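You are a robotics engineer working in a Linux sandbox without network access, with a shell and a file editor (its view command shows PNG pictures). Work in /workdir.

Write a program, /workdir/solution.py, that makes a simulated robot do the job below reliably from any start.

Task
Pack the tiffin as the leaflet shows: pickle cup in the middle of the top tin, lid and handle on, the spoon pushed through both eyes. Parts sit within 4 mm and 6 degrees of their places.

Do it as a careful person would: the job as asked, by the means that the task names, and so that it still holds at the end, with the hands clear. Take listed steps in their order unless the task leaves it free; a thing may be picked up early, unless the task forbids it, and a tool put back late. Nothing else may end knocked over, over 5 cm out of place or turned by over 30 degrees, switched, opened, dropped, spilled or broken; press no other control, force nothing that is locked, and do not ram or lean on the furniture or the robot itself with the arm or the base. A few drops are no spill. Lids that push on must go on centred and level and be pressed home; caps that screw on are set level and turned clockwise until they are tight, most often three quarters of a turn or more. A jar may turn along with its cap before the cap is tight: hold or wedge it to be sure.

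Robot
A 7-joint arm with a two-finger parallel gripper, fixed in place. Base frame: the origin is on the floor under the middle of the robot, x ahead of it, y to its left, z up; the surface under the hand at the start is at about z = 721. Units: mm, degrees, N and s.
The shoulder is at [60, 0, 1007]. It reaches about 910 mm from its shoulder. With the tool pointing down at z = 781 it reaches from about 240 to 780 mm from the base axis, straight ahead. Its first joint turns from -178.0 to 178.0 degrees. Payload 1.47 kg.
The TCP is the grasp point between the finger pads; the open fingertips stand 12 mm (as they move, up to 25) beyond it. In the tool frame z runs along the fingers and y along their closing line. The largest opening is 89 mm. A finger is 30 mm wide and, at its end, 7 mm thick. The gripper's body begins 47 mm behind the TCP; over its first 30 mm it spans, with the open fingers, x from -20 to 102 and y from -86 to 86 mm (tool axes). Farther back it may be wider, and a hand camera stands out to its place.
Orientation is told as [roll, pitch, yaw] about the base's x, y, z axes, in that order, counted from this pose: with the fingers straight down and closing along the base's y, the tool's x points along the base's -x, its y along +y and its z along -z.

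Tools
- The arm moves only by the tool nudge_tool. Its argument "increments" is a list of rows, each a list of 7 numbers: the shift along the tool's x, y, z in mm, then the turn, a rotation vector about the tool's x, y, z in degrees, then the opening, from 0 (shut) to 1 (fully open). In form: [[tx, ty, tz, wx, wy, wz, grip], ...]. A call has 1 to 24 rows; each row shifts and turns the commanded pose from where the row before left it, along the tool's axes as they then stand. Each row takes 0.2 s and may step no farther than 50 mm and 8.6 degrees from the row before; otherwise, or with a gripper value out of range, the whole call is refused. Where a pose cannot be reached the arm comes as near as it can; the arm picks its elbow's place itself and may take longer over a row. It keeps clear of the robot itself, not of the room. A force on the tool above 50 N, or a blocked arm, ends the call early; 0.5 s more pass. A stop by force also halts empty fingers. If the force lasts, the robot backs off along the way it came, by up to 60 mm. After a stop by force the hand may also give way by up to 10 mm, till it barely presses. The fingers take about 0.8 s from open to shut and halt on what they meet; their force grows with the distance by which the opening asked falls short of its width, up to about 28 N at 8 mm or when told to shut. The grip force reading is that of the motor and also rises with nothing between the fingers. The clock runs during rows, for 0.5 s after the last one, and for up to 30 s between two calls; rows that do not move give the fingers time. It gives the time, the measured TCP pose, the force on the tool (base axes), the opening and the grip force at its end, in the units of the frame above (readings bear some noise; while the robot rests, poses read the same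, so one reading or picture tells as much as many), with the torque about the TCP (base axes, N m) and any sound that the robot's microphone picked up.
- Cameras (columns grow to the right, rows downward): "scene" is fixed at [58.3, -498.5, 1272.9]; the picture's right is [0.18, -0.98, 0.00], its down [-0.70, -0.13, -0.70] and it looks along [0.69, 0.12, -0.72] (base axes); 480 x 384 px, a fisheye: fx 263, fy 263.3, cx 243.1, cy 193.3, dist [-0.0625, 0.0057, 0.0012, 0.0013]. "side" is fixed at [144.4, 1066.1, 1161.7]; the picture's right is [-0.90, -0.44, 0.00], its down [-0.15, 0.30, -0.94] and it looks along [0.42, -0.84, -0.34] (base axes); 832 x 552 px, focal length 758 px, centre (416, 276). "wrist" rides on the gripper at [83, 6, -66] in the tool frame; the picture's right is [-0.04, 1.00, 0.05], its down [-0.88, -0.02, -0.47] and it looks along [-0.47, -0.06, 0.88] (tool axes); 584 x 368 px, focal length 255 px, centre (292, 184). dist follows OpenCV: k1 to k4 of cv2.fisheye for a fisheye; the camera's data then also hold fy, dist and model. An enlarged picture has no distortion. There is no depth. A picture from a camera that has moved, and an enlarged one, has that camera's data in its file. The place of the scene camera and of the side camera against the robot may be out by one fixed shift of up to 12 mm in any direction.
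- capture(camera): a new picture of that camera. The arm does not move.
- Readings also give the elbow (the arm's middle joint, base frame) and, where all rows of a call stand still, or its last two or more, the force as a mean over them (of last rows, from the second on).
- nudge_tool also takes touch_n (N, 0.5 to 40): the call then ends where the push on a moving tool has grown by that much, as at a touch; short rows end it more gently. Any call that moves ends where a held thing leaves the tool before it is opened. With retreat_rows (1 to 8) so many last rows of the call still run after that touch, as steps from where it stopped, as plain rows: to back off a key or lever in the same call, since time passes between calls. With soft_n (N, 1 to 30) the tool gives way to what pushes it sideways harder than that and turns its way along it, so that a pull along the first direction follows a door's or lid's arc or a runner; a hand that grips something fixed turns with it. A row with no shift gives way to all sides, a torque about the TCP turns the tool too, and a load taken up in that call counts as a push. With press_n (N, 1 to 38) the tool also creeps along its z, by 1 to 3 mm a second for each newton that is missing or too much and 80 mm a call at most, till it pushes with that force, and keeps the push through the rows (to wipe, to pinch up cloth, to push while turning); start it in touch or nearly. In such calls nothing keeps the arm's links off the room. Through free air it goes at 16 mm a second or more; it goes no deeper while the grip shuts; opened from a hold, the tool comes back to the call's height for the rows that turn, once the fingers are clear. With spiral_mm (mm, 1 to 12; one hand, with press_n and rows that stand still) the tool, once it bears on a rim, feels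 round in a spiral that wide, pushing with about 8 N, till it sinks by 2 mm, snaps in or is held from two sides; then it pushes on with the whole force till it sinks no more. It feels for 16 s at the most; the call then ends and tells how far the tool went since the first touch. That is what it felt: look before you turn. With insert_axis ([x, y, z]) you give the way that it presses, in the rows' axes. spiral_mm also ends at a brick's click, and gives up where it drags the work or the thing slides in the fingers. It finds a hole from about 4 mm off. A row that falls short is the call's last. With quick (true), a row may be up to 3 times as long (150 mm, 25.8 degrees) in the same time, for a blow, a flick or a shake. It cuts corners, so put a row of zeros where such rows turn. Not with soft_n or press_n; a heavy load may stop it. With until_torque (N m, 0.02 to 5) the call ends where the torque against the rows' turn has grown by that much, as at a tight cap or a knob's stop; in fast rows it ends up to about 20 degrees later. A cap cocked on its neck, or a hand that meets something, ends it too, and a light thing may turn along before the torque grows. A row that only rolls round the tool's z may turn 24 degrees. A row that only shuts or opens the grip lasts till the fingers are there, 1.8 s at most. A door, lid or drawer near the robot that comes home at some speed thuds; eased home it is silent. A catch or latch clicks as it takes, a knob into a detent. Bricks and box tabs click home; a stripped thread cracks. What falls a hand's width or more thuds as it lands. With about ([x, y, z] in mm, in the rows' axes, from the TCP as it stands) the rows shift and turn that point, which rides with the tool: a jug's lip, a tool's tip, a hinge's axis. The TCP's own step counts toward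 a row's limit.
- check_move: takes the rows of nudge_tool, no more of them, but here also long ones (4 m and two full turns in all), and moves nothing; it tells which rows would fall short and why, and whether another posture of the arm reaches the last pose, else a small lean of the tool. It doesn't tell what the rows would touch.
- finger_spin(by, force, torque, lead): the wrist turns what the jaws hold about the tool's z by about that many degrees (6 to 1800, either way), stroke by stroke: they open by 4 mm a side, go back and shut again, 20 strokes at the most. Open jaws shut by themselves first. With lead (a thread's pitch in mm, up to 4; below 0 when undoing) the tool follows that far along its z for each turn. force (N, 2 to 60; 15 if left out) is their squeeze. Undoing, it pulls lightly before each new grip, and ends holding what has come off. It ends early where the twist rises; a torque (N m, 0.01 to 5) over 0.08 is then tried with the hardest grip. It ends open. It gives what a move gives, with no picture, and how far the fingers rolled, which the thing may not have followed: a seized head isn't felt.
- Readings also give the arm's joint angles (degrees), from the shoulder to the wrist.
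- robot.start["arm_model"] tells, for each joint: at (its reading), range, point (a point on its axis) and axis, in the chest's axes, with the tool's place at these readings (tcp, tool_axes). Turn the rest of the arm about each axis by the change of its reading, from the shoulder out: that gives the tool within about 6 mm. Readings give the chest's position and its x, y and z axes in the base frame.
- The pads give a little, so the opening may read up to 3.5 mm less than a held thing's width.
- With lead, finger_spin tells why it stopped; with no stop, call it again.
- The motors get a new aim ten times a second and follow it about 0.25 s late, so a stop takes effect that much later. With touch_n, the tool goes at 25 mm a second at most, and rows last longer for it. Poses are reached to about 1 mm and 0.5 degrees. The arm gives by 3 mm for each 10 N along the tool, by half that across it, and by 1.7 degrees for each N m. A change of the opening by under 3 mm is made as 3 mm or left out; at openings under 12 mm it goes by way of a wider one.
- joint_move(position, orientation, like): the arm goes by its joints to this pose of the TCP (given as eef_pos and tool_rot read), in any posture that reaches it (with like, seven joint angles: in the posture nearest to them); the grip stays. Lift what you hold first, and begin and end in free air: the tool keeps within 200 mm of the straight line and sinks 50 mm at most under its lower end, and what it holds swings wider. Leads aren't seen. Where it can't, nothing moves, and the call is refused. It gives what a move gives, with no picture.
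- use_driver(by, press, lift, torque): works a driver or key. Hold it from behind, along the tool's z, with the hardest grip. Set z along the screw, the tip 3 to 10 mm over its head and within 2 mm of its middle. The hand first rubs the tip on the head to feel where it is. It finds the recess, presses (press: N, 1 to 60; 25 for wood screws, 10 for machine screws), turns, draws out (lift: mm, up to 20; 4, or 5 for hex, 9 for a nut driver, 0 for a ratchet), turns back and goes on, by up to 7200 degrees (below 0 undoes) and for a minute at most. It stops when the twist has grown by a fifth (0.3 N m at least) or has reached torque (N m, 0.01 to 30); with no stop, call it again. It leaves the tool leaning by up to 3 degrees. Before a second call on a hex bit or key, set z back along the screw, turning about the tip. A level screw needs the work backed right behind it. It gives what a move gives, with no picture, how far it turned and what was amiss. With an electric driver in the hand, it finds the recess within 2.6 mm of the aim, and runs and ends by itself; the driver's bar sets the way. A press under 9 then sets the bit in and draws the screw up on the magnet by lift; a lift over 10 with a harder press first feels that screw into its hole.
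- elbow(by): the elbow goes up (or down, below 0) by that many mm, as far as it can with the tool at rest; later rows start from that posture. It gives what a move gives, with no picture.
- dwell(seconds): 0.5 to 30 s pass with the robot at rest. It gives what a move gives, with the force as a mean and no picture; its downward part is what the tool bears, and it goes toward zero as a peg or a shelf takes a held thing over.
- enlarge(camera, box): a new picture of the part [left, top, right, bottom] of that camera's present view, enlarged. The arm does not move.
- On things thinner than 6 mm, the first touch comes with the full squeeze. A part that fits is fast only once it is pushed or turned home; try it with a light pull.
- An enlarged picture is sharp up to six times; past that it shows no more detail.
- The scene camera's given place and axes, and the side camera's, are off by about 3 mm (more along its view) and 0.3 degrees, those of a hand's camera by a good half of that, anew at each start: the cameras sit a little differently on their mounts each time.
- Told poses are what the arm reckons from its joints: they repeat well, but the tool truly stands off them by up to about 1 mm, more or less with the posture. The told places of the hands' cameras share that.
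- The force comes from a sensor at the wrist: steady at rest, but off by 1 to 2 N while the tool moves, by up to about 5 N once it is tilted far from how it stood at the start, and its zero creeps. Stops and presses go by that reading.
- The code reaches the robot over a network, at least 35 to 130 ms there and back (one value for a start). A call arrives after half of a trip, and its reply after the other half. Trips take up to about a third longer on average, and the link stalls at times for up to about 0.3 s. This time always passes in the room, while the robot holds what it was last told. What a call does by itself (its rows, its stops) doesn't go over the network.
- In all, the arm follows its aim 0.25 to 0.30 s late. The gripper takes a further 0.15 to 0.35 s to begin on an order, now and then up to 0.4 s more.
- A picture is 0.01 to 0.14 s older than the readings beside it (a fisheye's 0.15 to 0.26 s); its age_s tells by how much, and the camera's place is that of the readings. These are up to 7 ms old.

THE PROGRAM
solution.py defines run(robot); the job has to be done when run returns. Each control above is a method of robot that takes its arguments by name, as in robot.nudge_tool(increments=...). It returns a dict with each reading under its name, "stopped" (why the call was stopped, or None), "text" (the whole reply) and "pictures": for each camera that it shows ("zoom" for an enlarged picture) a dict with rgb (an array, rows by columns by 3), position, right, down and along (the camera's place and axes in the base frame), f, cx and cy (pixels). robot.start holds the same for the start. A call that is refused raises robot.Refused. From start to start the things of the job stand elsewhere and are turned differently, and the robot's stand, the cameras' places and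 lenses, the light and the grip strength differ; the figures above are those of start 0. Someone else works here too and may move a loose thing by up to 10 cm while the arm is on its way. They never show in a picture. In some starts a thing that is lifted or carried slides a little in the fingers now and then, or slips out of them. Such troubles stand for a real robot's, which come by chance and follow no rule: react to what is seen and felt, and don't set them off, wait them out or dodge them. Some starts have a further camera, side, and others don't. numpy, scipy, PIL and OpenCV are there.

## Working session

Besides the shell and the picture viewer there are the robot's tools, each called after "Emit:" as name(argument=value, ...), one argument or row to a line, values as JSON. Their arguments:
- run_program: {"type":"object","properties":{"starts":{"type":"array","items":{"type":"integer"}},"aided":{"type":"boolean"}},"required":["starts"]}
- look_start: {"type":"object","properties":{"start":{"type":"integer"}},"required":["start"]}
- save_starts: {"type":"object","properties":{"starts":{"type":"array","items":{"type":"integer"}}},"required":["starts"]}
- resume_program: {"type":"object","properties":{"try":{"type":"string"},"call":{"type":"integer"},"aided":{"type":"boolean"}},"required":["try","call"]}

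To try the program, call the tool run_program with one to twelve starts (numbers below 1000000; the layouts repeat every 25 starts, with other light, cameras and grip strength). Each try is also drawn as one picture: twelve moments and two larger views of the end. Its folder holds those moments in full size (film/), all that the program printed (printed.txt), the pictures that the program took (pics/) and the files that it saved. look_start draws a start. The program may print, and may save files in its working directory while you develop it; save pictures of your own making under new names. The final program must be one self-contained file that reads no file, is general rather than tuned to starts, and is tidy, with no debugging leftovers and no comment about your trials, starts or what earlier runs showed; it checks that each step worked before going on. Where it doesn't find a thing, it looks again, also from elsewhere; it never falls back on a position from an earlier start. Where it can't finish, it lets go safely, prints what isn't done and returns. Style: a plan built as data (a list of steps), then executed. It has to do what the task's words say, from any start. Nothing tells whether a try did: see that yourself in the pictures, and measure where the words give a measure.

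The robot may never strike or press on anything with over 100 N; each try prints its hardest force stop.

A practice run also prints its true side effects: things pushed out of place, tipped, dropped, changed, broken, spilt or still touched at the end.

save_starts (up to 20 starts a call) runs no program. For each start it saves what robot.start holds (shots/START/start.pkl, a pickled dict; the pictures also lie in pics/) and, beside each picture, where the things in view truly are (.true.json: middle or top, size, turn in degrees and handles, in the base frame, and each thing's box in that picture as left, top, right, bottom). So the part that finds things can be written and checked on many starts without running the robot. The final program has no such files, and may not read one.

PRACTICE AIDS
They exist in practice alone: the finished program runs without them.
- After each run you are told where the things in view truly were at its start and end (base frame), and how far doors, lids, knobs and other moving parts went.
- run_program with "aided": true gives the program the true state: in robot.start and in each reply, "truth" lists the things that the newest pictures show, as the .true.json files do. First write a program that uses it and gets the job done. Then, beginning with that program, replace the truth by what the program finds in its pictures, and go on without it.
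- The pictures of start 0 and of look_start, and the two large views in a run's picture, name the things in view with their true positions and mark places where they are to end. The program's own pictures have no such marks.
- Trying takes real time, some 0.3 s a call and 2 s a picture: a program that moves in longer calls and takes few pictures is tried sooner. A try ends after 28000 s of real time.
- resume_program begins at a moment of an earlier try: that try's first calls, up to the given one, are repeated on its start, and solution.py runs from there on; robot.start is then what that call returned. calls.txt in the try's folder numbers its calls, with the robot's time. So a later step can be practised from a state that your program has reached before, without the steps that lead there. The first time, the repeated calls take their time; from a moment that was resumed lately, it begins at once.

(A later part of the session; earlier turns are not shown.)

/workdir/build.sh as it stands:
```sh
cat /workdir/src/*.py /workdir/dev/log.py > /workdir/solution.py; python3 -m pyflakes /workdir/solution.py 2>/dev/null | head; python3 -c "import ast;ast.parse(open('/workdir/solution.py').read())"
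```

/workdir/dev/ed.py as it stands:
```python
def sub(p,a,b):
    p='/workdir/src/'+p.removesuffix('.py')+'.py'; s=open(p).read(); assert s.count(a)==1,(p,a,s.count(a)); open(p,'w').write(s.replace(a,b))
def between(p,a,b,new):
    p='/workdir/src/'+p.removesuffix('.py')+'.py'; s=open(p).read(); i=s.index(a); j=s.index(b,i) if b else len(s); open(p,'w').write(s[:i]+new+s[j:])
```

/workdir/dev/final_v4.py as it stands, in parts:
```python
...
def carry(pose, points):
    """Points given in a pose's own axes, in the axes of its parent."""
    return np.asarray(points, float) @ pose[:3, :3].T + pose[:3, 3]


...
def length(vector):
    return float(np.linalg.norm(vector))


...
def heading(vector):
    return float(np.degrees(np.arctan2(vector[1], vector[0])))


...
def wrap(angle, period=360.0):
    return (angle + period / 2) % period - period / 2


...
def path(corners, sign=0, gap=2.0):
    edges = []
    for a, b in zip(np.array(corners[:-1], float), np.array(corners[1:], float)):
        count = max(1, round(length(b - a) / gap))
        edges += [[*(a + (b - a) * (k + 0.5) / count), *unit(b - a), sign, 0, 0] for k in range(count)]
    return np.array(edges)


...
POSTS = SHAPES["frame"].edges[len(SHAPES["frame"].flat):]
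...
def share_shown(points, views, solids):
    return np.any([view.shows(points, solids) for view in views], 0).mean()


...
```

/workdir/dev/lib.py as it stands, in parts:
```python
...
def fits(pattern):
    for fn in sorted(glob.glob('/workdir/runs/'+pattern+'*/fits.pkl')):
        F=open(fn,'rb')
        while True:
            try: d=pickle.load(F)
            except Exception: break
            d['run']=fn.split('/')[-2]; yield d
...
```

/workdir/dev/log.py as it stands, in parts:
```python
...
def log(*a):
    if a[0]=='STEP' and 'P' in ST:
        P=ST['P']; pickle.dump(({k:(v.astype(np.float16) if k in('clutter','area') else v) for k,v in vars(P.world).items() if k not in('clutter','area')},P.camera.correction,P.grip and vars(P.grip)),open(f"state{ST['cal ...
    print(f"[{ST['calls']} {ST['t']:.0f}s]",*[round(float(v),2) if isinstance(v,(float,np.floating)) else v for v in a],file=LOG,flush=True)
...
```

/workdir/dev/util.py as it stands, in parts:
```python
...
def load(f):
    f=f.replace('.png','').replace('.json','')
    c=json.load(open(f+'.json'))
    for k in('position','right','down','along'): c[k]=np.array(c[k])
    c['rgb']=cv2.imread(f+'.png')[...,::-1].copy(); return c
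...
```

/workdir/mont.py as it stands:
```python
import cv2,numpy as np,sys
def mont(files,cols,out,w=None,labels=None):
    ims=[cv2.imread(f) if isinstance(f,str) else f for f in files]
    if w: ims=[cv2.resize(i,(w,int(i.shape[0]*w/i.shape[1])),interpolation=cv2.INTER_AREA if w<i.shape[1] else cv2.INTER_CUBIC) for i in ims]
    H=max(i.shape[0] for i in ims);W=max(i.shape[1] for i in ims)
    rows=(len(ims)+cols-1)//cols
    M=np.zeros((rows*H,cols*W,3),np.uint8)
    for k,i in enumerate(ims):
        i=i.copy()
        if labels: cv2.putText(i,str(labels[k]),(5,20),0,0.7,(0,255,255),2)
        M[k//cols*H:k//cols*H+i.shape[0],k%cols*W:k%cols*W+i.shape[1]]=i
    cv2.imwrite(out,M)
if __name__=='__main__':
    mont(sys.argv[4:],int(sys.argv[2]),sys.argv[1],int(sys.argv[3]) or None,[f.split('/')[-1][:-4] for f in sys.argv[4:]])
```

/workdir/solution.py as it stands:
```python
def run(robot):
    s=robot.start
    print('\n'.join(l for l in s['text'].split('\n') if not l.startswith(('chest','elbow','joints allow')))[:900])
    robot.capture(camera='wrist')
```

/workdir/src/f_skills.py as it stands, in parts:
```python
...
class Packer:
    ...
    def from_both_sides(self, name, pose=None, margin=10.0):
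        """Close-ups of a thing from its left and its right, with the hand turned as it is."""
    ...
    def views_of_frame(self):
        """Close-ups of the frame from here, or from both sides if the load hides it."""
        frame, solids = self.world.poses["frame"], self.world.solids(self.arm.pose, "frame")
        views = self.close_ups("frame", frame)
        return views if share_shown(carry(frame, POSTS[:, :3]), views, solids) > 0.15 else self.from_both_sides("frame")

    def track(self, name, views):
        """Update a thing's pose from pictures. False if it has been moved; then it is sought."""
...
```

```bash
cd /workdir && P=runs/069_start437/pics; python3 mont.py /tmp/m.png 4 380 $P/144_zoom.png $P/147_zoom.png $P/200_zoom.png $P/204_zoom.png $P/205_zoom.png $P/206_zoom.png $P/257_zoom.png $P/307_zoom.png $P/311_zoom.png $P/334_zoom.png $P/349_zoom.png $P/450_zoom.png
```

```text
(no output)
```

View /tmp/m.png

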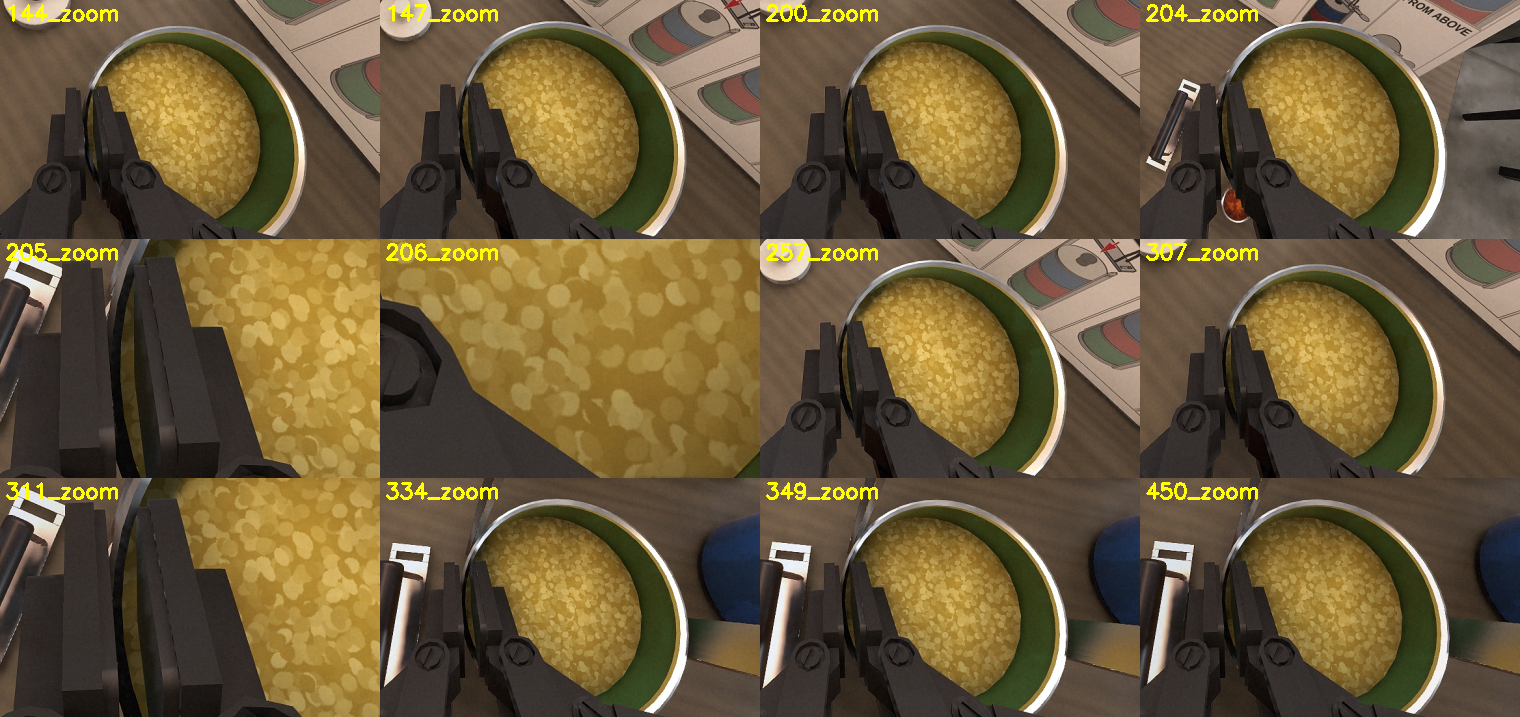

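```bash
cd /workdir && cp dev/final_v4.py solution.py && grep -n "def share_shown" -A10 src/*.py | cut -d- -f3-; cat dev/lib.py | head -30; cat > dev/t22.py <<'EOF'
import sys,glob,pickle
sys.path.insert(0,'/workdir/dev')
from final_v4 import *
rows=[]
for f in sorted(glob.glob('/workdir/runs/0[56][3-9]_start*/fits.pkl')):
    F=open(f,'rb')
    while True:
        try: d=pickle.load(F)
        except Exception: break
        if d['tag']=='track' and d['name']=='frame' and d['truth'] and d['grip'] is not None:
            vs=[]
            for v in d['views']:
                o=object.__new__(View); vars(o).update(v); o.rgb=cv2.imdecode(v['jpg'],1); vs.append(o)
            s=share_shown(carry(d['pose'],POSTS[:,:3]),vs,d['solids'])
            e=length(d['pose'][:2,3]-d['truth']['centre'][:2]); y=abs(wrap(heading(d['pose'][:3,0])-d['truth']['yaw'],180))
            rows.append((len(vs),s,d['share'],e,y,abs(d['grip'][1])>30))
R=np.array(rows)
for n in (3,6):
  for lo,hi in ((0,.15),(.15,.2),(.2,.25),(.25,.3),(.3,.4),(.4,.5),(.5,.7),(.7,1.1)):
    m=R[(R[:,0]==n)&(R[:,1]>=lo)&(R[:,1]<hi)]
    if len(m): print(n,lo,hi,'n',len(m),'tins',int(m[:,5].sum()),'share min/med %.2f %.2f'%(m[:,2].min(),np.median(m[:,2])),'err med/90/max %.1f %.1f %.1f'%(np.median(m[:,3]),np.percentile(m[:,3],90),m[:,3].max()),'yaw max %.1f'%m[:,4].max())
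EOF
python3 dev/t22.py
```

```text
src/d_vision.py:34:def share_shown(points, views, solids):
    return np.any([view.shows(points, solids) for view in views], 0).mean()


def sample(image, pixels):
    return cv2.remap(image, pixels.astype(np.float32), None, cv2.INTER_LINEAR, borderMode=cv2.BORDER_REPLICATE)


class Probe:
    """The steps in colour that one view shows across a shape's edges, up to reach mm from them."""

import glob as _g
def log(*a): pass
exec(compile(''.join(open(_f).read() for _f in sorted(_g.glob('/workdir/src/*.py'))),'solution.py','exec'))
from util import *
import time
np.set_printoptions(precision=2,suppress=True,linewidth=200)
NAME={'green tin':'green tiffin tin','red tin':'red tiffin tin','blue tin':'blue tiffin tin','lid':'tiffin lid','frame':'tiffin frame','cup':'pickle cup','handle':'tiffin handle','spoon':'locking spoon','rest':'spoon rest'}
def true_pose(TR,n):
    t=TR[NAME[n]]
    if n=='spoon': return shift(*t['centre'])@turn(z=t['yaw']+180)@turn(y=-t['tilt'])@shift(-34.5,0,2.6)
    return shift(*t['centre'][:2],t['foot_top_z'][0])@turn(z=t['yaw'])
def draw(view,items,solids=(),k=1):
    im=cv2.resize(view.rgb[...,::-1].copy(),None,fx=k,fy=k,interpolation=cv2.INTER_CUBIC)
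    for shape,pose in items:
        pr=Probe(shape,inverse(view.pose)@pose,view,0.8,list(solids))
        if not len(pr.points): continue
        for p,h in zip(pr.pixels,pr.hits()):
            cv2.circle(im,tuple(int(v) for v in np.rint(((p+.5)*k-.5)*16)),16,(0,255,0) if h>.5 else (255,0,255),-1,cv2.LINE_AA,4)
    return im

def fits(pattern):
    for fn in sorted(glob.glob('/workdir/runs/'+pattern+'*/fits.pkl')):
        F=open(fn,'rb')
        while True:
            try: d=pickle.load(F)
            except Exception: break
            d['run']=fn.split('/')[-2]; yield d
def mkviews(d):
    out=[]
    for w in d['views']:
3 0.15 0.2 n 3 tins 0 share min/med 0.84 0.89 err med/90/max 0.9 1.1 1.1 yaw max 0.5
3 0.2 0.25 n 2 tins 0 share min/med 0.85 0.90 err med/90/max 0.4 0.5 0.5 yaw max 0.9
3 0.25 0.3 n 6 tins 0 share min/med 0.83 0.89 err med/90/max 0.7 0.7 0.7 yaw max 0.4
3 0.3 0.4 n 6 tins 0 share min/med 0.88 0.90 err med/90/max 0.5 0.9 1.0 yaw max 0.5
3 0.4 0.5 n 46 tins 23 share min/med 0.84 0.91 err med/90/max 0.6 1.0 1.3 yaw max 0.7
3 0.5 0.7 n 80 tins 52 share min/med 0.69 0.91 err med/90/max 0.7 1.3 1.9 yaw max 0.9
6 0.7 1.1 n 39 tins 1 share min/med 0.80 0.86 err med/90/max 0.5 1.1 1.6 yaw max 0.8
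```

```bash
cd /workdir && sed -i "s/^            rows.append((len(vs)/            if s<0.35: print(f.split('\/')[-2],round(s,2),d['grip'],end='; ')\n            rows.append((len(vs)/" dev/t22.py && python3 dev/t22.py | head -1 | cut -c1-700; cd dev && cat > e1.py <<'EOF'
from ed import *
F='f_skills'
sub(F,'''        return views if share_shown(carry(frame, POSTS[:, :3]), views, solids) > 0.15 else''','''        log('  posts shown', share_shown(carry(frame, POSTS[:, :3]), views, solids))
        return views if share_shown(carry(frame, POSTS[:, :3]), views, solids) > 0.35 else''')
sub(F,'or from both sides if the load hides it.','or from both sides if the load hides most of it.')
EOF
python3 e1.py; cd ..; sh build.sh
```

```text
053_start242 0.29 (0, 0, 50.0); 053_start243 0.27 (0, 0, 50.0); 053_start245 0.32 (0, 0, 50.0); 059_start308 0.32 (0, 0, 50.0); 059_start309 0.34 (0, 0, 50.0); 059_start310 0.23 (0, 0, 50.0); 059_start313 0.27 (0, 0, 50.0); 059_start314 0.2 (0, 0, 50.0); 059_start324 0.16 (0, 0, 50.0); 059_start325 0.28 (0, 0, 50.0); 063_start208 0.2 (0, 0, 50.0); 067_start422 0.2 (0, 0, 50.0); 067_start424 0.26 (0, 0, 50.0); 067_start427 0.29 (0, 0, 50.0); 3 0.15 0.2 n 3 tins 0 share min/med 0.84 0.89 err med/90/max 0.9 1.1 1.1 yaw max 0.5
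```

```bash
cd /workdir/dev && cat > e1.py <<'EOF'
from ed import *
F='f_skills'
between(F,"        log('  posts shown'",'    def track(','''        shown = share_shown(carry(frame, POSTS[:, :3]), views, solids)
        log('  posts shown', shown, self.world.held)
        enough = 0.15 if self.world.held == "handle" else 0.35      # the slim handle leaves the lid's edge in view
        return views if shown > enough else self.from_both_sides("frame")

''')
EOF
python3 e1.py; cd ..; sh build.sh; grep -n "def views_of_frame" -A9 src/f_skills.py; grep -n "def shape" -A14 src/e_world.py
```

```text
259:    def views_of_frame(self):
260-        """Close-ups of the frame from here, or from both sides if the load hides most of it."""
261-        frame, solids = self.world.poses["frame"], self.world.solids(self.arm.pose, "frame")
262-        views = self.close_ups("frame", frame)
263-        shown = share_shown(carry(frame, POSTS[:, :3]), views, solids)
264-        log('  posts shown', shown, self.world.held)
265-        enough = 0.15 if self.world.held == "handle" else 0.35      # the slim handle leaves the lid's edge in view
266-        return views if shown > enough else self.from_both_sides("frame")
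267-
268-    def track(self, name, views):
113:    def shape(self, name):
114-        """A thing's shape; the frame's takes in what has been packed."""
115-        frame = SHAPES["frame"]
116-        if name != "frame" or not self.packed:
117-            return SHAPES[name]
118-        rim = SHAPES[self.top].flat + np.pad(self.packed[self.top][:3, 3], (0, 6))
119-        solids = [solid for other, pose in self.packed.items() for solid in placed(SHAPES[other].solids, pose)]
120-        return Shape(np.vstack([rim, POSTS]), frame.solids + solids, (rim[0, 2],), rim, frame.period, frame.proof)
121-
122-    def solids(self, hand, but):
123-        """What may hide the named thing."""
124-        poses = {**self.poses, self.held: hand @ self.hold} if self.held else self.poses
125-        shape = SHAPES.get if but == "cup" else self.shape      # the tins are open to a look at the cup
126-        return [solid for name, pose in poses.items() if name != but for solid in placed(shape(name).solids, pose)]
127-
```

Emit:
run_program(
  starts=[437,412],
  aided=true,
)

```text
start 437: the program ran to its end; ended at 1260 s after 932 calls; force stops 0; side effects: none; picture: runs/072_start437/film.png
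truly, at the start (base frame, mm): tiffin frame middle [448.0, 530.0, 804.0], turned -103.0 degrees; green tiffin tin middle [495.0, 729.0, 740.0], turned 6.0 degrees; red tiffin tin middle [300.0, 685.0, 740.0], turned -98.0 degrees; blue tiffin tin middle [498.0, 370.0, 740.0], turned 75.0 degrees; pickle cup middle [354.0, 491.0, 729.0], turned 170.0 degrees; tiffin lid middle [347.0, 339.0, 729.0], turned -32.0 degrees; tiffin handle middle [384.0, 614.0, 745.0], turned 12.0 degrees; locking spoon middle [200.0, 506.0, 730.0], turned -85.0 degrees; spoon rest middle [214.0, 496.0, 725.0], turned -50.0 degrees
truly, at the end (base frame, mm): tiffin frame middle [501.0, 491.0, 804.0], turned -103.0 degrees; green tiffin tin middle [502.0, 492.0, 744.0], turned -29.0 degrees; red tiffin tin middle [501.0, 492.0, 786.0], turned -152.0 degrees; blue tiffin tin middle [501.0, 492.0, 828.0], turned 141.0 degrees; pickle cup middle [501.0, 492.0, 829.0], turned 166.0 degrees; tiffin lid middle [501.0, 492.0, 859.0], turned -25.0 degrees; tiffin handle middle [501.0, 492.0, 902.0], turned 76.0 degrees; locking spoon middle [496.0, 472.0, 877.0], turned -103.0 degrees; leaflet middle [696.0, 583.0, 849.0], turned -94.0 degrees; spoon rest middle [214.0, 496.0, 725.0], turned -50.0 degrees
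The tiffin is packed.

start 412: the program ran to its end; ended at 1167 s after 909 calls; force stops 0; side effects: none; picture: runs/072_start412/film.png
truly, at the start (base frame, mm): tiffin frame middle [448.0, 530.0, 804.0], turned -103.0 degrees; green tiffin tin middle [495.0, 729.0, 740.0], turned 6.0 degrees; red tiffin tin middle [300.0, 685.0, 740.0], turned -98.0 degrees; blue tiffin tin middle [498.0, 370.0, 740.0], turned 75.0 degrees; pickle cup middle [354.0, 491.0, 729.0], turned 170.0 degrees; tiffin lid middle [347.0, 339.0, 729.0], turned -32.0 degrees; tiffin handle middle [384.0, 614.0, 745.0], turned 12.0 degrees; locking spoon middle [200.0, 506.0, 730.0], turned -85.0 degrees; spoon rest middle [214.0, 496.0, 725.0], turned -50.0 degrees
truly, at the end (base frame, mm): tiffin frame middle [448.0, 530.0, 804.0], turned -103.0 degrees; green tiffin tin middle [448.0, 531.0, 744.0], turned -24.0 degrees; red tiffin tin middle [449.0, 531.0, 786.0], turned -143.0 degrees; blue tiffin tin middle [448.0, 530.0, 828.0], turned 163.0 degrees; pickle cup middle [448.0, 530.0, 829.0], turned 78.0 degrees; tiffin lid middle [448.0, 530.0, 859.0], turned -24.0 degrees; tiffin handle middle [448.0, 530.0, 902.0], turned 77.0 degrees; locking spoon middle [444.0, 511.0, 877.0], turned -103.0 degrees; spoon rest middle [214.0, 496.0, 725.0], turned -50.0 degrees; leaflet middle [696.0, 583.0, 849.0], turned -94.0 degrees
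The tiffin is packed.
```

```bash
cd /workdir && grep -h -A4 "posts shown" runs/072_start4*/log.txt | grep "shown\|track frame" | cut -c1-120
```

```text
[178 219s]   posts shown 0.0 green tin
[187 227s]   track frame 0.84 [-0.04 -0.4   0.15  0.    0.   -0.03] err [ 0.1 -0.2  0. ] -0.3 tilt 0 f10.jpg
[266 340s]   posts shown 0.5 red tin
[266 340s]   track frame 0.91 [ 0.4   0.31  0.    0.    0.   -0.13] err [-0.2  0.1 -0.1] -0.4 tilt 0 f17.jpg
[347 449s]   posts shown 0.52 blue tin
[347 449s]   track frame 0.88 [ 0.05 -0.23  0.    0.    0.    0.06] err [-0.2  0.  -0.2] -0.2 tilt 0 f25.jpg
[427 556s]   posts shown 0.56 cup
[427 556s]   track frame 0.9 [-0.02 -0.23  0.    0.    0.    0.1 ] err [-0.1  0.  -0.2] -0.2 tilt 0 f33.jpg
[507 660s]   posts shown 0.5 lid
[507 660s]   track frame 0.91 [ 0.02 -0.07  0.    0.    0.    0.13] err [-0.2  0.1 -0.5] -0.1 tilt 0 f41.jpg
[603 782s]   posts shown 0.0 handle
[612 789s]   track frame 0.9 [ 0.11 -0.18 -0.13  0.    0.    0.17] err [ 0.  -0.1 -0.2] -0.2 tilt 0 f49.jpg
[197 248s]   posts shown 0.19 green tin
[206 257s]   track frame 0.85 [ 0.3  -0.35  1.21  0.    0.    0.04] err [-0.   0.6  0.9] -0.3 tilt 0 f11.jpg
[287 378s]   posts shown 0.5 red tin
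[287 378s]   track frame 0.9 [ 0.01  0.36  0.    0.    0.   -0.19] err [-0.6  0.7  0.9] -0.5 tilt 0 f18.jpg
[373 501s]   posts shown 0.5 blue tin
[373 501s]   track frame 0.92 [-0.11  0.09  0.    0.    0.   -0.13] err [-0.3  0.3 -0.4] -0.4 tilt 0 f26.jpg
[453 611s]   posts shown 0.62 cup
[453 611s]   track frame 0.93 [ 0.03  0.13  0.    0.    0.   -0.01] err [-0.3  0.5 -0.2] -0.3 tilt 0 f34.jpg
[535 724s]   posts shown 0.5 lid
[535 724s]   track frame 0.93 [0.06 0.01 0.   0.   0.   0.  ] err [-0.3  0.7 -0.2] -0.3 tilt 0 f42.jpg
[632 854s]   posts shown 0.22 handle
[632 854s]   track frame 0.92 [-0.31 -0.16  0.    0.    0.    0.15] err [-0.2  0.3 -0.5] -0.1 tilt 0 f50.jpg
```

```bash
cd /workdir && grep -h "SOUGHT frame\|found frame\|STEP measure\|STEP green" runs/072_start437/log.txt | cut -c1-110; python3 dev/final.py | tail -1 && cp solution.py dev/final_v5.py && diff dev/final_v4.py solution.py; ls runs | grep "start4[45][0-9]" | tr '\n' ' '
```

```text
[86 70s]   found frame [447.87 530.33 715.52] err [-0.1  0.3 -0.5] -0.1 tilt 0
[86 70s] STEP measure the frame
[108 119s]   SOUGHT frame [500.78 491.21 715.43] 0.0 err [-0.2  0.2 -0.6] -0.4 tilt 0
[118 130s] STEP green tin into the frame
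1817 lines
1248c1248
<         """Close-ups of the frame from here, or from both sides if the load hides it."""
---
>         """Close-ups of the frame from here, or from both sides if the load hides most of it."""
1251c1251,1253
<         return views if share_shown(carry(frame, POSTS[:, :3]), views, solids) > 0.15 else self.from_both_sides("frame")
---
>         shown = share_shown(carry(frame, POSTS[:, :3]), views, solids)
>         enough = 0.15 if self.world.held == "handle" else 0.35      # the slim handle leaves the lid's edge in view
>         return views if shown > enough else self.from_both_sides("frame")
069_start440 069_start441 070_start441 071_start441 
```

Emit:
run_program(
  starts=[442,443,444,445,446,447,448,449,450,451],
)

```text
start 442: the program ran to its end; ended at 1120 s after 849 calls; force stops 0; side effects: none; picture: runs/073_start442/film.png
truly, at the start (base frame, mm): tiffin frame middle [645.0, 196.0, 805.0], turned -21.0 degrees; green tiffin tin middle [636.0, 22.0, 741.0], turned -18.0 degrees; red tiffin tin middle [653.0, 319.0, 741.0], turned 27.0 degrees; blue tiffin tin middle [465.0, 320.0, 741.0], turned 14.0 degrees; pickle cup middle [449.0, 451.0, 730.0], turned 11.0 degrees; tiffin lid middle [481.0, -50.0, 730.0], turned -61.0 degrees; tiffin handle middle [481.0, 113.0, 746.0], turned -94.0 degrees; locking spoon middle [389.0, 131.0, 723.0], turned -104.0 degrees; stirring spoon middle [365.0, 465.0, 783.0], turned -92.0 degrees; stirring spoon middle [367.0, 509.0, 783.0], turned -92.0 degrees; carrier handle middle [368.0, 563.0, 794.0], turned -2.0 degrees; spoon block middle [366.0, 517.0, 735.0], turned -92.0 degrees; green pot lid middle [522.0, 491.0, 730.0], turned 63.0 degrees; spoon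 rest middle [384.0, 129.0, 726.0], turned -64.0 degrees; spacer sleeve middle [445.0, 546.0, 734.0], turned 44.0 degrees; green fennel pot middle [509.0, 575.0, 752.0], turned 26.0 degrees
truly, at the end (base frame, mm): tiffin frame middle [645.0, 196.0, 805.0], turned -21.0 degrees; green tiffin tin middle [646.0, 195.0, 745.0], turned -29.0 degrees; red tiffin tin middle [646.0, 196.0, 787.0], turned -12.0 degrees; blue tiffin tin middle [645.0, 196.0, 829.0], turned -17.0 degrees; pickle cup middle [645.0, 196.0, 830.0], turned -1.0 degrees; tiffin lid middle [645.0, 196.0, 860.0], turned -51.0 degrees; tiffin handle middle [645.0, 196.0, 903.0], turned 158.0 degrees; locking spoon middle [626.0, 202.0, 878.0], turned 158.0 degrees; stirring spoon middle [365.0, 465.0, 783.0], turned -92.0 degrees; spoon rest middle [384.0, 129.0, 726.0], turned -64.0 degrees; stirring spoon middle [367.0, 509.0, 783.0], turned -92.0 degrees; green pot lid middle [522.0, 491.0, 730.0], turned 63.0 degrees; carrier handle middle [368.0, 563.0, 794.0], turned -2.0 degrees; spoon block middle [366.0, 517.0, 735.0], turned -92.0 degrees; white pot lid middle [634.0, 505.0, 730.0], turned -47.0 degrees; leaflet middle [859.0, 209.0, 850.0], turned -88.0 degrees
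The tiffin is packed.

start 443: the program ran to its end; ended at 1088 s after 851 calls; force stops 0; side effects: none; picture: runs/073_start443/film.png
truly, at the start (base frame, mm): tiffin frame middle [601.0, 397.0, 808.0], turned -5.0 degrees; green tiffin tin middle [360.0, 610.0, 744.0], turned 169.0 degrees; red tiffin tin middle [591.0, 257.0, 744.0], turned 49.0 degrees; blue tiffin tin middle [564.0, 597.0, 744.0], turned -147.0 degrees; pickle cup middle [336.0, 394.0, 733.0], turned -58.0 degrees; tiffin lid middle [397.0, 249.0, 733.0], turned 25.0 degrees; tiffin handle middle [460.0, 458.0, 749.0], turned -98.0 degrees; locking spoon middle [403.0, 443.0, 738.0], turned -84.0 degrees; spoon rest middle [392.0, 433.0, 729.0], turned -80.0 degrees
truly, at the end (base frame, mm): tiffin frame middle [601.0, 397.0, 808.0], turned -5.0 degrees; green tiffin tin middle [601.0, 397.0, 748.0], turned 116.0 degrees; red tiffin tin middle [602.0, 397.0, 790.0], turned 34.0 degrees; blue tiffin tin middle [601.0, 396.0, 832.0], turned -123.0 degrees; pickle cup middle [601.0, 397.0, 833.0], turned -82.0 degrees; tiffin lid middle [601.0, 396.0, 863.0], turned 1.0 degrees; tiffin handle middle [601.0, 397.0, 906.0], turned 175.0 degrees; locking spoon middle [581.0, 398.0, 881.0], turned 176.0 degrees; spoon rest middle [392.0, 433.0, 729.0], turned -80.0 degrees; stirring spoon middle [330.0, 740.0, 786.0], turned -99.0 degrees; leaflet middle [837.0, 426.0, 853.0], turned -93.0 degrees
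The tiffin is packed.

start 444: the program ran to its end; ended at 1130 s after 891 calls; force stops 0; side effects: none; picture: runs/073_start444/film.png
truly, at the start (base frame, mm): tiffin frame middle [585.0, 331.0, 816.0], turned 5.0 degrees; green tiffin tin middle [457.0, 506.0, 752.0], turned -49.0 degrees; red tiffin tin middle [573.0, 123.0, 752.0], turned -155.0 degrees; blue tiffin tin middle [633.0, 481.0, 752.0], turned -13.0 degrees; pickle cup middle [481.0, 243.0, 741.0], turned -66.0 degrees; tiffin lid middle [377.0, 146.0, 742.0], turned 101.0 degrees; tiffin handle middle [466.0, 360.0, 757.0], turned -146.0 degrees; locking spoon middle [328.0, 334.0, 735.0], turned -87.0 degrees; spoon rest middle [341.0, 323.0, 737.0], turned -38.0 degrees; stirring spoon middle [420.0, 651.0, 794.0], turned -77.0 degrees; stirring spoon middle [410.0, 694.0, 794.0], turned -77.0 degrees
truly, at the end (base frame, mm): tiffin frame middle [585.0, 331.0, 816.0], turned 5.0 degrees; green tiffin tin middle [586.0, 331.0, 756.0], turned -85.0 degrees; red tiffin tin middle [585.0, 331.0, 798.0], turned -171.0 degrees; blue tiffin tin middle [585.0, 331.0, 840.0], turned -99.0 degrees; pickle cup middle [585.0, 331.0, 841.0], turned 59.0 degrees; tiffin lid middle [585.0, 331.0, 872.0], turned 105.0 degrees; tiffin handle middle [584.0, 331.0, 914.0], turned -176.0 degrees; locking spoon middle [565.0, 328.0, 889.0], turned -176.0 degrees; spoon rest middle [341.0, 323.0, 737.0], turned -38.0 degrees; stirring spoon middle [420.0, 651.0, 794.0], turned -77.0 degrees; leaflet middle [809.0, 282.0, 861.0], turned -99.0 degrees
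spoon off its rest, attempt 1: the fingers do not get down beside the spoon
The tiffin is packed.

start 445: the program ran to its end; ended at 1213 s after 933 calls; force stops 0; side effects: none; picture: runs/073_start445/film.png
truly, at the start (base frame, mm): tiffin frame middle [542.0, 365.0, 806.0], turned 128.0 degrees; green tiffin tin middle [546.0, 183.0, 742.0], turned -157.0 degrees; red tiffin tin middle [511.0, 552.0, 742.0], turned 50.0 degrees; blue tiffin tin middle [334.0, 548.0, 742.0], turned 0.0 degrees; pickle cup middle [262.0, 427.0, 731.0], turned -53.0 degrees; tiffin lid middle [334.0, 188.0, 731.0], turned 89.0 degrees; tiffin handle middle [403.0, 338.0, 747.0], turned -75.0 degrees; locking spoon middle [313.0, 373.0, 723.0], turned -89.0 degrees; stirring spoon middle [314.0, 696.0, 784.0], turned -64.0 degrees; spoon rest middle [316.0, 356.0, 727.0], turned -52.0 degrees; stirring spoon middle [294.0, 736.0, 784.0], turned -64.0 degrees
truly, at the end (base frame, mm): tiffin frame middle [542.0, 365.0, 806.0], turned 128.0 degrees; green tiffin tin middle [542.0, 366.0, 746.0], turned -69.0 degrees; red tiffin tin middle [543.0, 365.0, 788.0], turned -71.0 degrees; blue tiffin tin middle [543.0, 365.0, 830.0], turned 57.0 degrees; pickle cup middle [543.0, 365.0, 831.0], turned -95.0 degrees; tiffin lid middle [543.0, 365.0, 861.0], turned 17.0 degrees; tiffin handle middle [542.0, 364.0, 904.0], turned 128.0 degrees; locking spoon middle [530.0, 381.0, 878.0], turned 129.0 degrees; stirring spoon middle [314.0, 696.0, 784.0], turned -64.0 degrees; spoon rest middle [316.0, 356.0, 727.0], turned -52.0 degrees; green pot lid middle [453.0, 692.0, 731.0], turned 37.0 degrees; stirring spoon middle [294.0, 736.0, 784.0],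 turned -64.0 degrees; white pot lid middle [539.0, 706.0, 731.0], turned -8.0 degrees; spacer sleeve middle [379.0, 736.0, 735.0], turned 25.0 degrees; leaflet middle [767.0, 354.0, 850.0], turned -90.0 degrees; carrier handle middle [270.0, 784.0, 794.0], turned 26.0 degrees
spoon off its rest, attempt 1: the fingers do not get down beside the spoon
spoon through both eyes, attempt 1: stopped in row 22: the held thing left the tool; the commanded pose is now the measured one
The tiffin is packed.

start 446: the program ran to its end; ended at 1215 s after 917 calls; force stops 0; side effects: none; picture: runs/073_start446/film.png
truly, at the start (base frame, mm): tiffin frame middle [509.0, 307.0, 805.0], turned -94.0 degrees; green tiffin tin middle [379.0, 511.0, 741.0], turned -18.0 degrees; red tiffin tin middle [425.0, 125.0, 741.0], turned 8.0 degrees; blue tiffin tin middle [537.0, 436.0, 741.0], turned -7.0 degrees; pickle cup middle [511.0, 565.0, 730.0], turned -34.0 degrees; tiffin lid middle [311.0, 134.0, 730.0], turned 72.0 degrees; tiffin handle middle [410.0, 286.0, 746.0], turned -95.0 degrees; locking spoon middle [335.0, 317.0, 735.0], turned -101.0 degrees
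truly, at the end (base frame, mm): tiffin frame middle [509.0, 307.0, 805.0], turned -94.0 degrees; green tiffin tin middle [509.0, 307.0, 745.0], turned 20.0 degrees; red tiffin tin middle [509.0, 308.0, 787.0], turned 75.0 degrees; blue tiffin tin middle [509.0, 308.0, 829.0], turned 10.0 degrees; pickle cup middle [509.0, 308.0, 830.0], turned -19.0 degrees; tiffin lid middle [509.0, 308.0, 860.0], turned 138.0 degrees; tiffin handle middle [508.0, 307.0, 903.0], turned 86.0 degrees; locking spoon middle [508.0, 286.0, 878.0], turned -93.0 degrees; spoon rest middle [326.0, 305.0, 726.0], turned -86.0 degrees; leaflet middle [773.0, 359.0, 850.0], turned -91.0 degrees
spoon off its rest, attempt 1: stopped in row 3: the held thing left the tool; the commanded pose is now the measured one
The tiffin is packed.

start 447: the program ran to its end; ended at 1120 s after 856 calls; force stops 0; side effects: none; picture: runs/073_start447/film.png
truly, at the start (base frame, mm): tiffin frame middle [514.0, 450.0, 814.0], turned -90.0 degrees; green tiffin tin middle [335.0, 700.0, 750.0], turned 2.0 degrees; red tiffin tin middle [558.0, 315.0, 750.0], turned -93.0 degrees; blue tiffin tin middle [531.0, 636.0, 750.0], turned -43.0 degrees; pickle cup middle [383.0, 567.0, 739.0], turned 15.0 degrees; tiffin lid middle [259.0, 325.0, 739.0], turned -17.0 degrees; tiffin handle middle [397.0, 413.0, 755.0], turned -102.0 degrees; locking spoon middle [323.0, 522.0, 741.0], turned -95.0 degrees; spoon rest middle [307.0, 505.0, 735.0], turned -118.0 degrees; leaflet middle [747.0, 484.0, 859.0], turned -87.0 degrees
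truly, at the end (base frame, mm): tiffin frame middle [514.0, 450.0, 814.0], turned -90.0 degrees; green tiffin tin middle [514.0, 450.0, 754.0], turned -59.0 degrees; red tiffin tin middle [514.0, 450.0, 796.0], turned 9.0 degrees; blue tiffin tin middle [513.0, 450.0, 838.0], turned -82.0 degrees; pickle cup middle [514.0, 451.0, 839.0], turned 75.0 degrees; tiffin lid middle [513.0, 450.0, 869.0], turned -7.0 degrees; tiffin handle middle [513.0, 450.0, 912.0], turned -90.0 degrees; locking spoon middle [514.0, 429.0, 887.0], turned -91.0 degrees; leaflet middle [747.0, 484.0, 859.0], turned -87.0 degrees; spoon rest middle [307.0, 505.0, 735.0], turned -118.0 degrees
The tiffin is packed.

start 448: the program ran to its end; ended at 1128 s after 828 calls; force stops 0; side effects: none; picture: runs/073_start448/film.png
truly, at the start (base frame, mm): tiffin frame middle [495.0, 393.0, 805.0], turned -73.0 degrees; green tiffin tin middle [509.0, 597.0, 741.0], turned -179.0 degrees; red tiffin tin middle [296.0, 548.0, 741.0], turned 10.0 degrees; blue tiffin tin middle [524.0, 259.0, 741.0], turned -77.0 degrees; pickle cup middle [391.0, 442.0, 730.0], turned 7.0 degrees; tiffin lid middle [390.0, 188.0, 731.0], turned 99.0 degrees; tiffin handle middle [347.0, 321.0, 746.0], turned -96.0 degrees; locking spoon middle [281.0, 273.0, 735.0], turned -98.0 degrees; spoon rest middle [280.0, 260.0, 726.0], turned -98.0 degrees; stirring spoon middle [239.0, 677.0, 784.0], turned -97.0 degrees; stirring spoon middle [244.0, 721.0, 784.0], turned -97.0 degrees; green pot lid middle [398.0, 683.0, 731.0], turned 27.0 degrees; spoon block middle [244.0, 729.0, 735.0], turned -97.0 degrees; carrier handle middle [250.0, 774.0, 794.0], turned -7.0 degrees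; leaflet middle [716.0, 382.0, 850.0], turned -86.0 degrees; spacer sleeve middle [340.0, 752.0, 734.0], turned 47.0 degrees
truly, at the end (base frame, mm): tiffin frame middle [495.0, 394.0, 805.0], turned -73.0 degrees; green tiffin tin middle [495.0, 395.0, 745.0], turned 138.0 degrees; red tiffin tin middle [496.0, 395.0, 787.0], turned 50.0 degrees; blue tiffin tin middle [495.0, 394.0, 829.0], turned 21.0 degrees; pickle cup middle [495.0, 394.0, 830.0], turned -25.0 degrees; tiffin lid middle [495.0, 394.0, 861.0], turned 176.0 degrees; tiffin handle middle [495.0, 394.0, 903.0], turned -73.0 degrees; locking spoon middle [501.0, 375.0, 878.0], turned -73.0 degrees; leaflet middle [716.0, 382.0, 850.0], turned -86.0 degrees; spoon rest middle [280.0, 261.0, 726.0], turned -98.0 degrees
The tiffin is packed.

start 449: the program ran to its end; ended at 1467 s after 1085 calls; force stops 0; side effects: none; picture: runs/073_start449/film.png
truly, at the start (base frame, mm): tiffin frame middle [619.0, 409.0, 806.0], turned 21.0 degrees; green tiffin tin middle [575.0, 583.0, 742.0], turned 60.0 degrees; red tiffin tin middle [606.0, 253.0, 742.0], turned 48.0 degrees; blue tiffin tin middle [378.0, 573.0, 742.0], turned 178.0 degrees; pickle cup middle [525.0, 344.0, 731.0], turned -84.0 degrees; tiffin lid middle [424.0, 201.0, 732.0], turned -148.0 degrees; tiffin handle middle [430.0, 403.0, 747.0], turned -68.0 degrees; locking spoon middle [369.0, 384.0, 736.0], turned -88.0 degrees
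truly, at the end (base frame, mm): tiffin frame middle [619.0, 409.0, 806.0], turned 21.0 degrees; green tiffin tin middle [620.0, 410.0, 746.0], turned 14.0 degrees; red tiffin tin middle [619.0, 410.0, 788.0], turned 49.0 degrees; blue tiffin tin middle [620.0, 410.0, 830.0], turned 99.0 degrees; pickle cup middle [619.0, 410.0, 831.0], turned -73.0 degrees; tiffin lid middle [620.0, 410.0, 862.0], turned -138.0 degrees; tiffin handle middle [619.0, 409.0, 904.0], turned -159.0 degrees; locking spoon middle [601.0, 403.0, 879.0], turned -159.0 degrees; spoon rest middle [350.0, 370.0, 727.0], turned 121.0 degrees; leaflet middle [829.0, 477.0, 851.0], turned -85.0 degrees; stirring spoon middle [343.0, 707.0, 784.0], turned -75.0 degrees
lid on, pressed home, attempt 1: stopped in row 6: the held thing left the tool; the commanded pose is now the measured one
handle over both posts, attempt 1: the handle has slid in the fingers
spoon off its rest, attempt 1: the fingers do not get down beside the spoon
The tiffin is packed.

start 450: the program ran to its end; ended at 1174 s after 850 calls; force stops 0; side effects: none; picture: runs/073_start450/film.png
truly, at the start (base frame, mm): tiffin frame middle [535.0, 332.0, 809.0], turned -90.0 degrees; green tiffin tin middle [496.0, 540.0, 745.0], turned -20.0 degrees; red tiffin tin middle [602.0, 172.0, 745.0], turned -21.0 degrees; blue tiffin tin middle [647.0, 468.0, 745.0], turned -45.0 degrees; pickle cup middle [684.0, 337.0, 734.0], turned 84.0 degrees; tiffin lid middle [383.0, 184.0, 735.0], turned 161.0 degrees; tiffin handle middle [431.0, 429.0, 750.0], turned -94.0 degrees; locking spoon middle [369.0, 407.0, 739.0], turned -92.0 degrees; spoon rest middle [369.0, 395.0, 730.0], turned -92.0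 degrees; stirring spoon middle [432.0, 696.0, 787.0], turned -59.0 degrees; stirring spoon middle [409.0, 734.0, 787.0], turned -59.0 degrees
truly, at the end (base frame, mm): tiffin frame middle [535.0, 332.0, 809.0], turned -90.0 degrees; green tiffin tin middle [536.0, 332.0, 749.0], turned 10.0 degrees; red tiffin tin middle [536.0, 333.0, 791.0], turned 69.0 degrees; blue tiffin tin middle [536.0, 333.0, 833.0], turned -64.0 degrees; pickle cup middle [535.0, 332.0, 834.0], turned 24.0 degrees; tiffin lid middle [536.0, 333.0, 865.0], turned -158.0 degrees; tiffin handle middle [536.0, 333.0, 907.0], turned -90.0 degrees; locking spoon middle [535.0, 312.0, 882.0], turned -91.0 degrees; spoon rest middle [369.0, 395.0, 730.0], turned -92.0 degrees; leaflet middle [829.0, 365.0, 854.0], turned -98.0 degrees
The tiffin is packed.

start 451: the program ran to its end; ended at 1296 s after 1021 calls; force stops 0; side effects: none; picture: runs/073_start451/film.png
truly, at the start (base frame, mm): tiffin frame middle [523.0, 420.0, 817.0], turned 0.0 degrees; green tiffin tin middle [276.0, 646.0, 753.0], turned 50.0 degrees; red tiffin tin middle [501.0, 580.0, 753.0], turned -153.0 degrees; blue tiffin tin middle [527.0, 270.0, 753.0], turned -168.0 degrees; pickle cup middle [361.0, 530.0, 742.0], turned -166.0 degrees; tiffin lid middle [352.0, 252.0, 743.0], turned -40.0 degrees; tiffin handle middle [353.0, 398.0, 758.0], turned -96.0 degrees; locking spoon middle [263.0, 443.0, 747.0], turned -79.0 degrees; spoon rest middle [254.0, 439.0, 738.0], turned -72.0 degrees; stirring spoon middle [230.0, 743.0, 795.0], turned -102.0 degrees
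truly, at the end (base frame, mm): tiffin frame middle [523.0, 420.0, 817.0], turned 0.0 degrees; green tiffin tin middle [523.0, 419.0, 757.0], turned -8.0 degrees; red tiffin tin middle [523.0, 420.0, 799.0], turned -153.0 degrees; blue tiffin tin middle [523.0, 421.0, 841.0], turned 163.0 degrees; pickle cup middle [523.0, 420.0, 842.0], turned 156.0 degrees; tiffin lid middle [523.0, 421.0, 873.0], turned -59.0 degrees; tiffin handle middle [523.0, 420.0, 915.0], turned 180.0 degrees; locking spoon middle [502.0, 420.0, 890.0], turned -180.0 degrees; spoon rest middle [254.0, 439.0, 738.0], turned -72.0 degrees; stirring spoon middle [230.0, 743.0, 795.0], turned -102.0 degrees; leaflet middle [739.0, 517.0, 862.0], turned -76.0 degrees
pickle cup into the middle of the blue tin, attempt 1: stopped in row 5: the held thing left the tool; the commanded pose is now the measured one
handle over both posts, attempt 1: stopped in row 5: the held thing left the tool; the commanded pose is now the measured one
handle over both posts, attempt 2: stopped in row 5: the held thing left the tool; the commanded pose is now the measured one
handle over both posts, attempt 3: stopped in row 5: the held thing left the tool; the commanded pose is now the measured one
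The tiffin is packed.
```

```bash
cd /workdir && cmp solution.py dev/final_v5.py && cmp solution.py runs/073_start451/solution.py && echo "tested file == solution.py"; grep -n "^import\|^from" solution.py; grep -n -i "open(\|pickle\.\|truth\|imwrite\|imread\|np\.load\|np\.save\|print(\|debug\|trial\|TODO" solution.py; sed -n 1,14p solution.py; tail -qn1 runs/073_start*/printed.txt | sort | uniq -c
```

```text
tested file == solution.py
5:from contextlib import suppress
6:from dataclasses import dataclass, replace
7:from functools import lru_cache
8:from itertools import product
10:import cv2
11:import numpy as np
12:from scipy import ndimage
13:from scipy.spatial.transform import Rotation
1806:            print(f"{step.text}, attempt {attempt + 1}: {trouble}")
1816:    print("Not done: " + "; ".join(step.text for step in to_do) if to_do else "The tiffin is packed.")
"""Pack the tiffin: three tins, pickle cup, lid, handle and locking spoon.

Lengths are mm, angles degrees, forces N. Poses are 4 x 4 matrices in the base frame.
"""
from contextlib import suppress
from dataclasses import dataclass, replace
from functools import lru_cache
from itertools import product

import cv2
import numpy as np
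from scipy import ndimage
from scipy.spatial.transform import Rotation

     10 The tiffin is packed.
```

View /workdir/runs/073_start451/film.png

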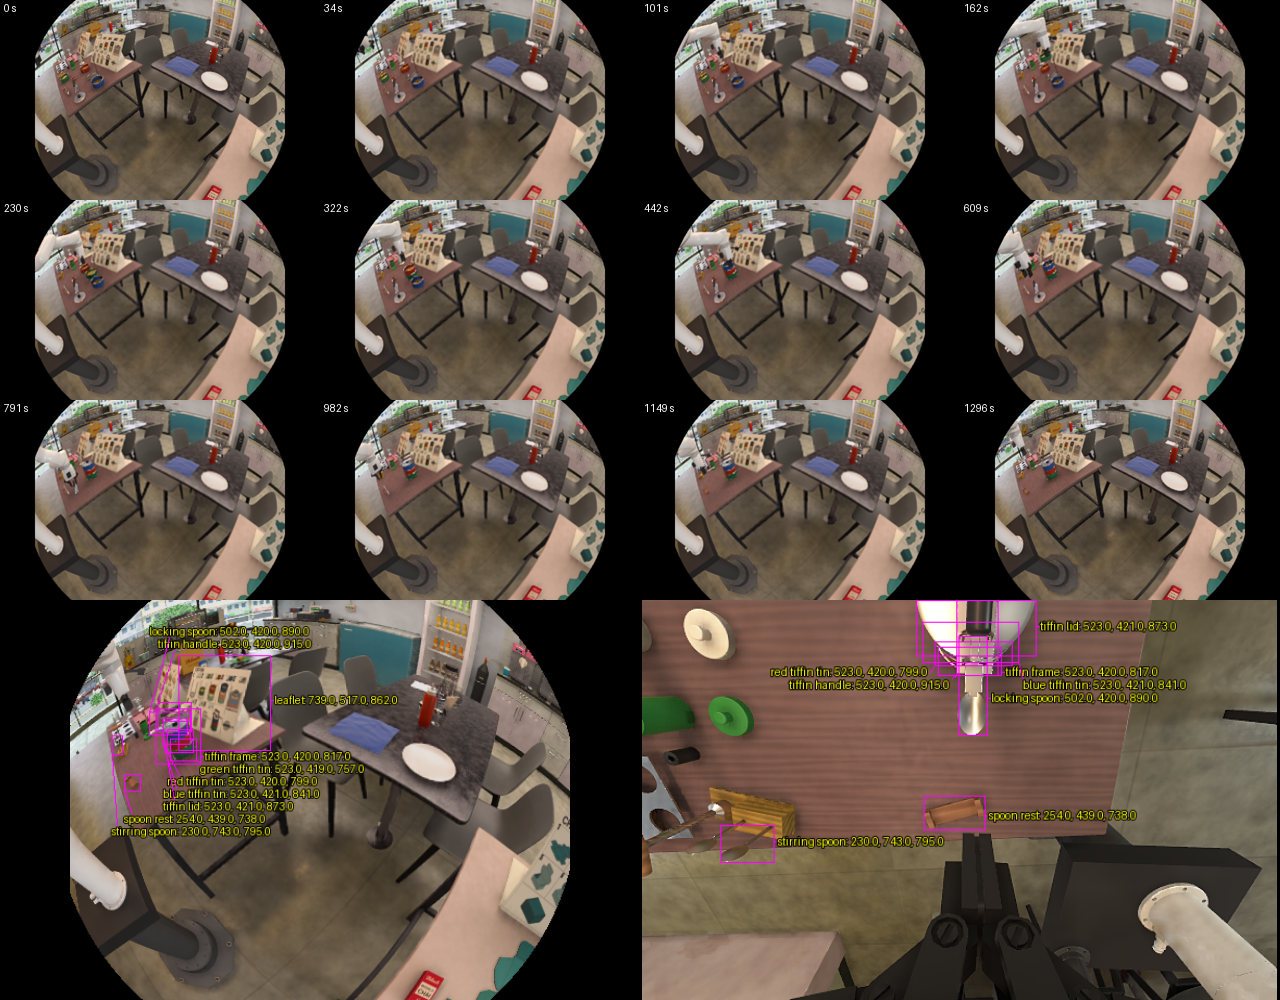

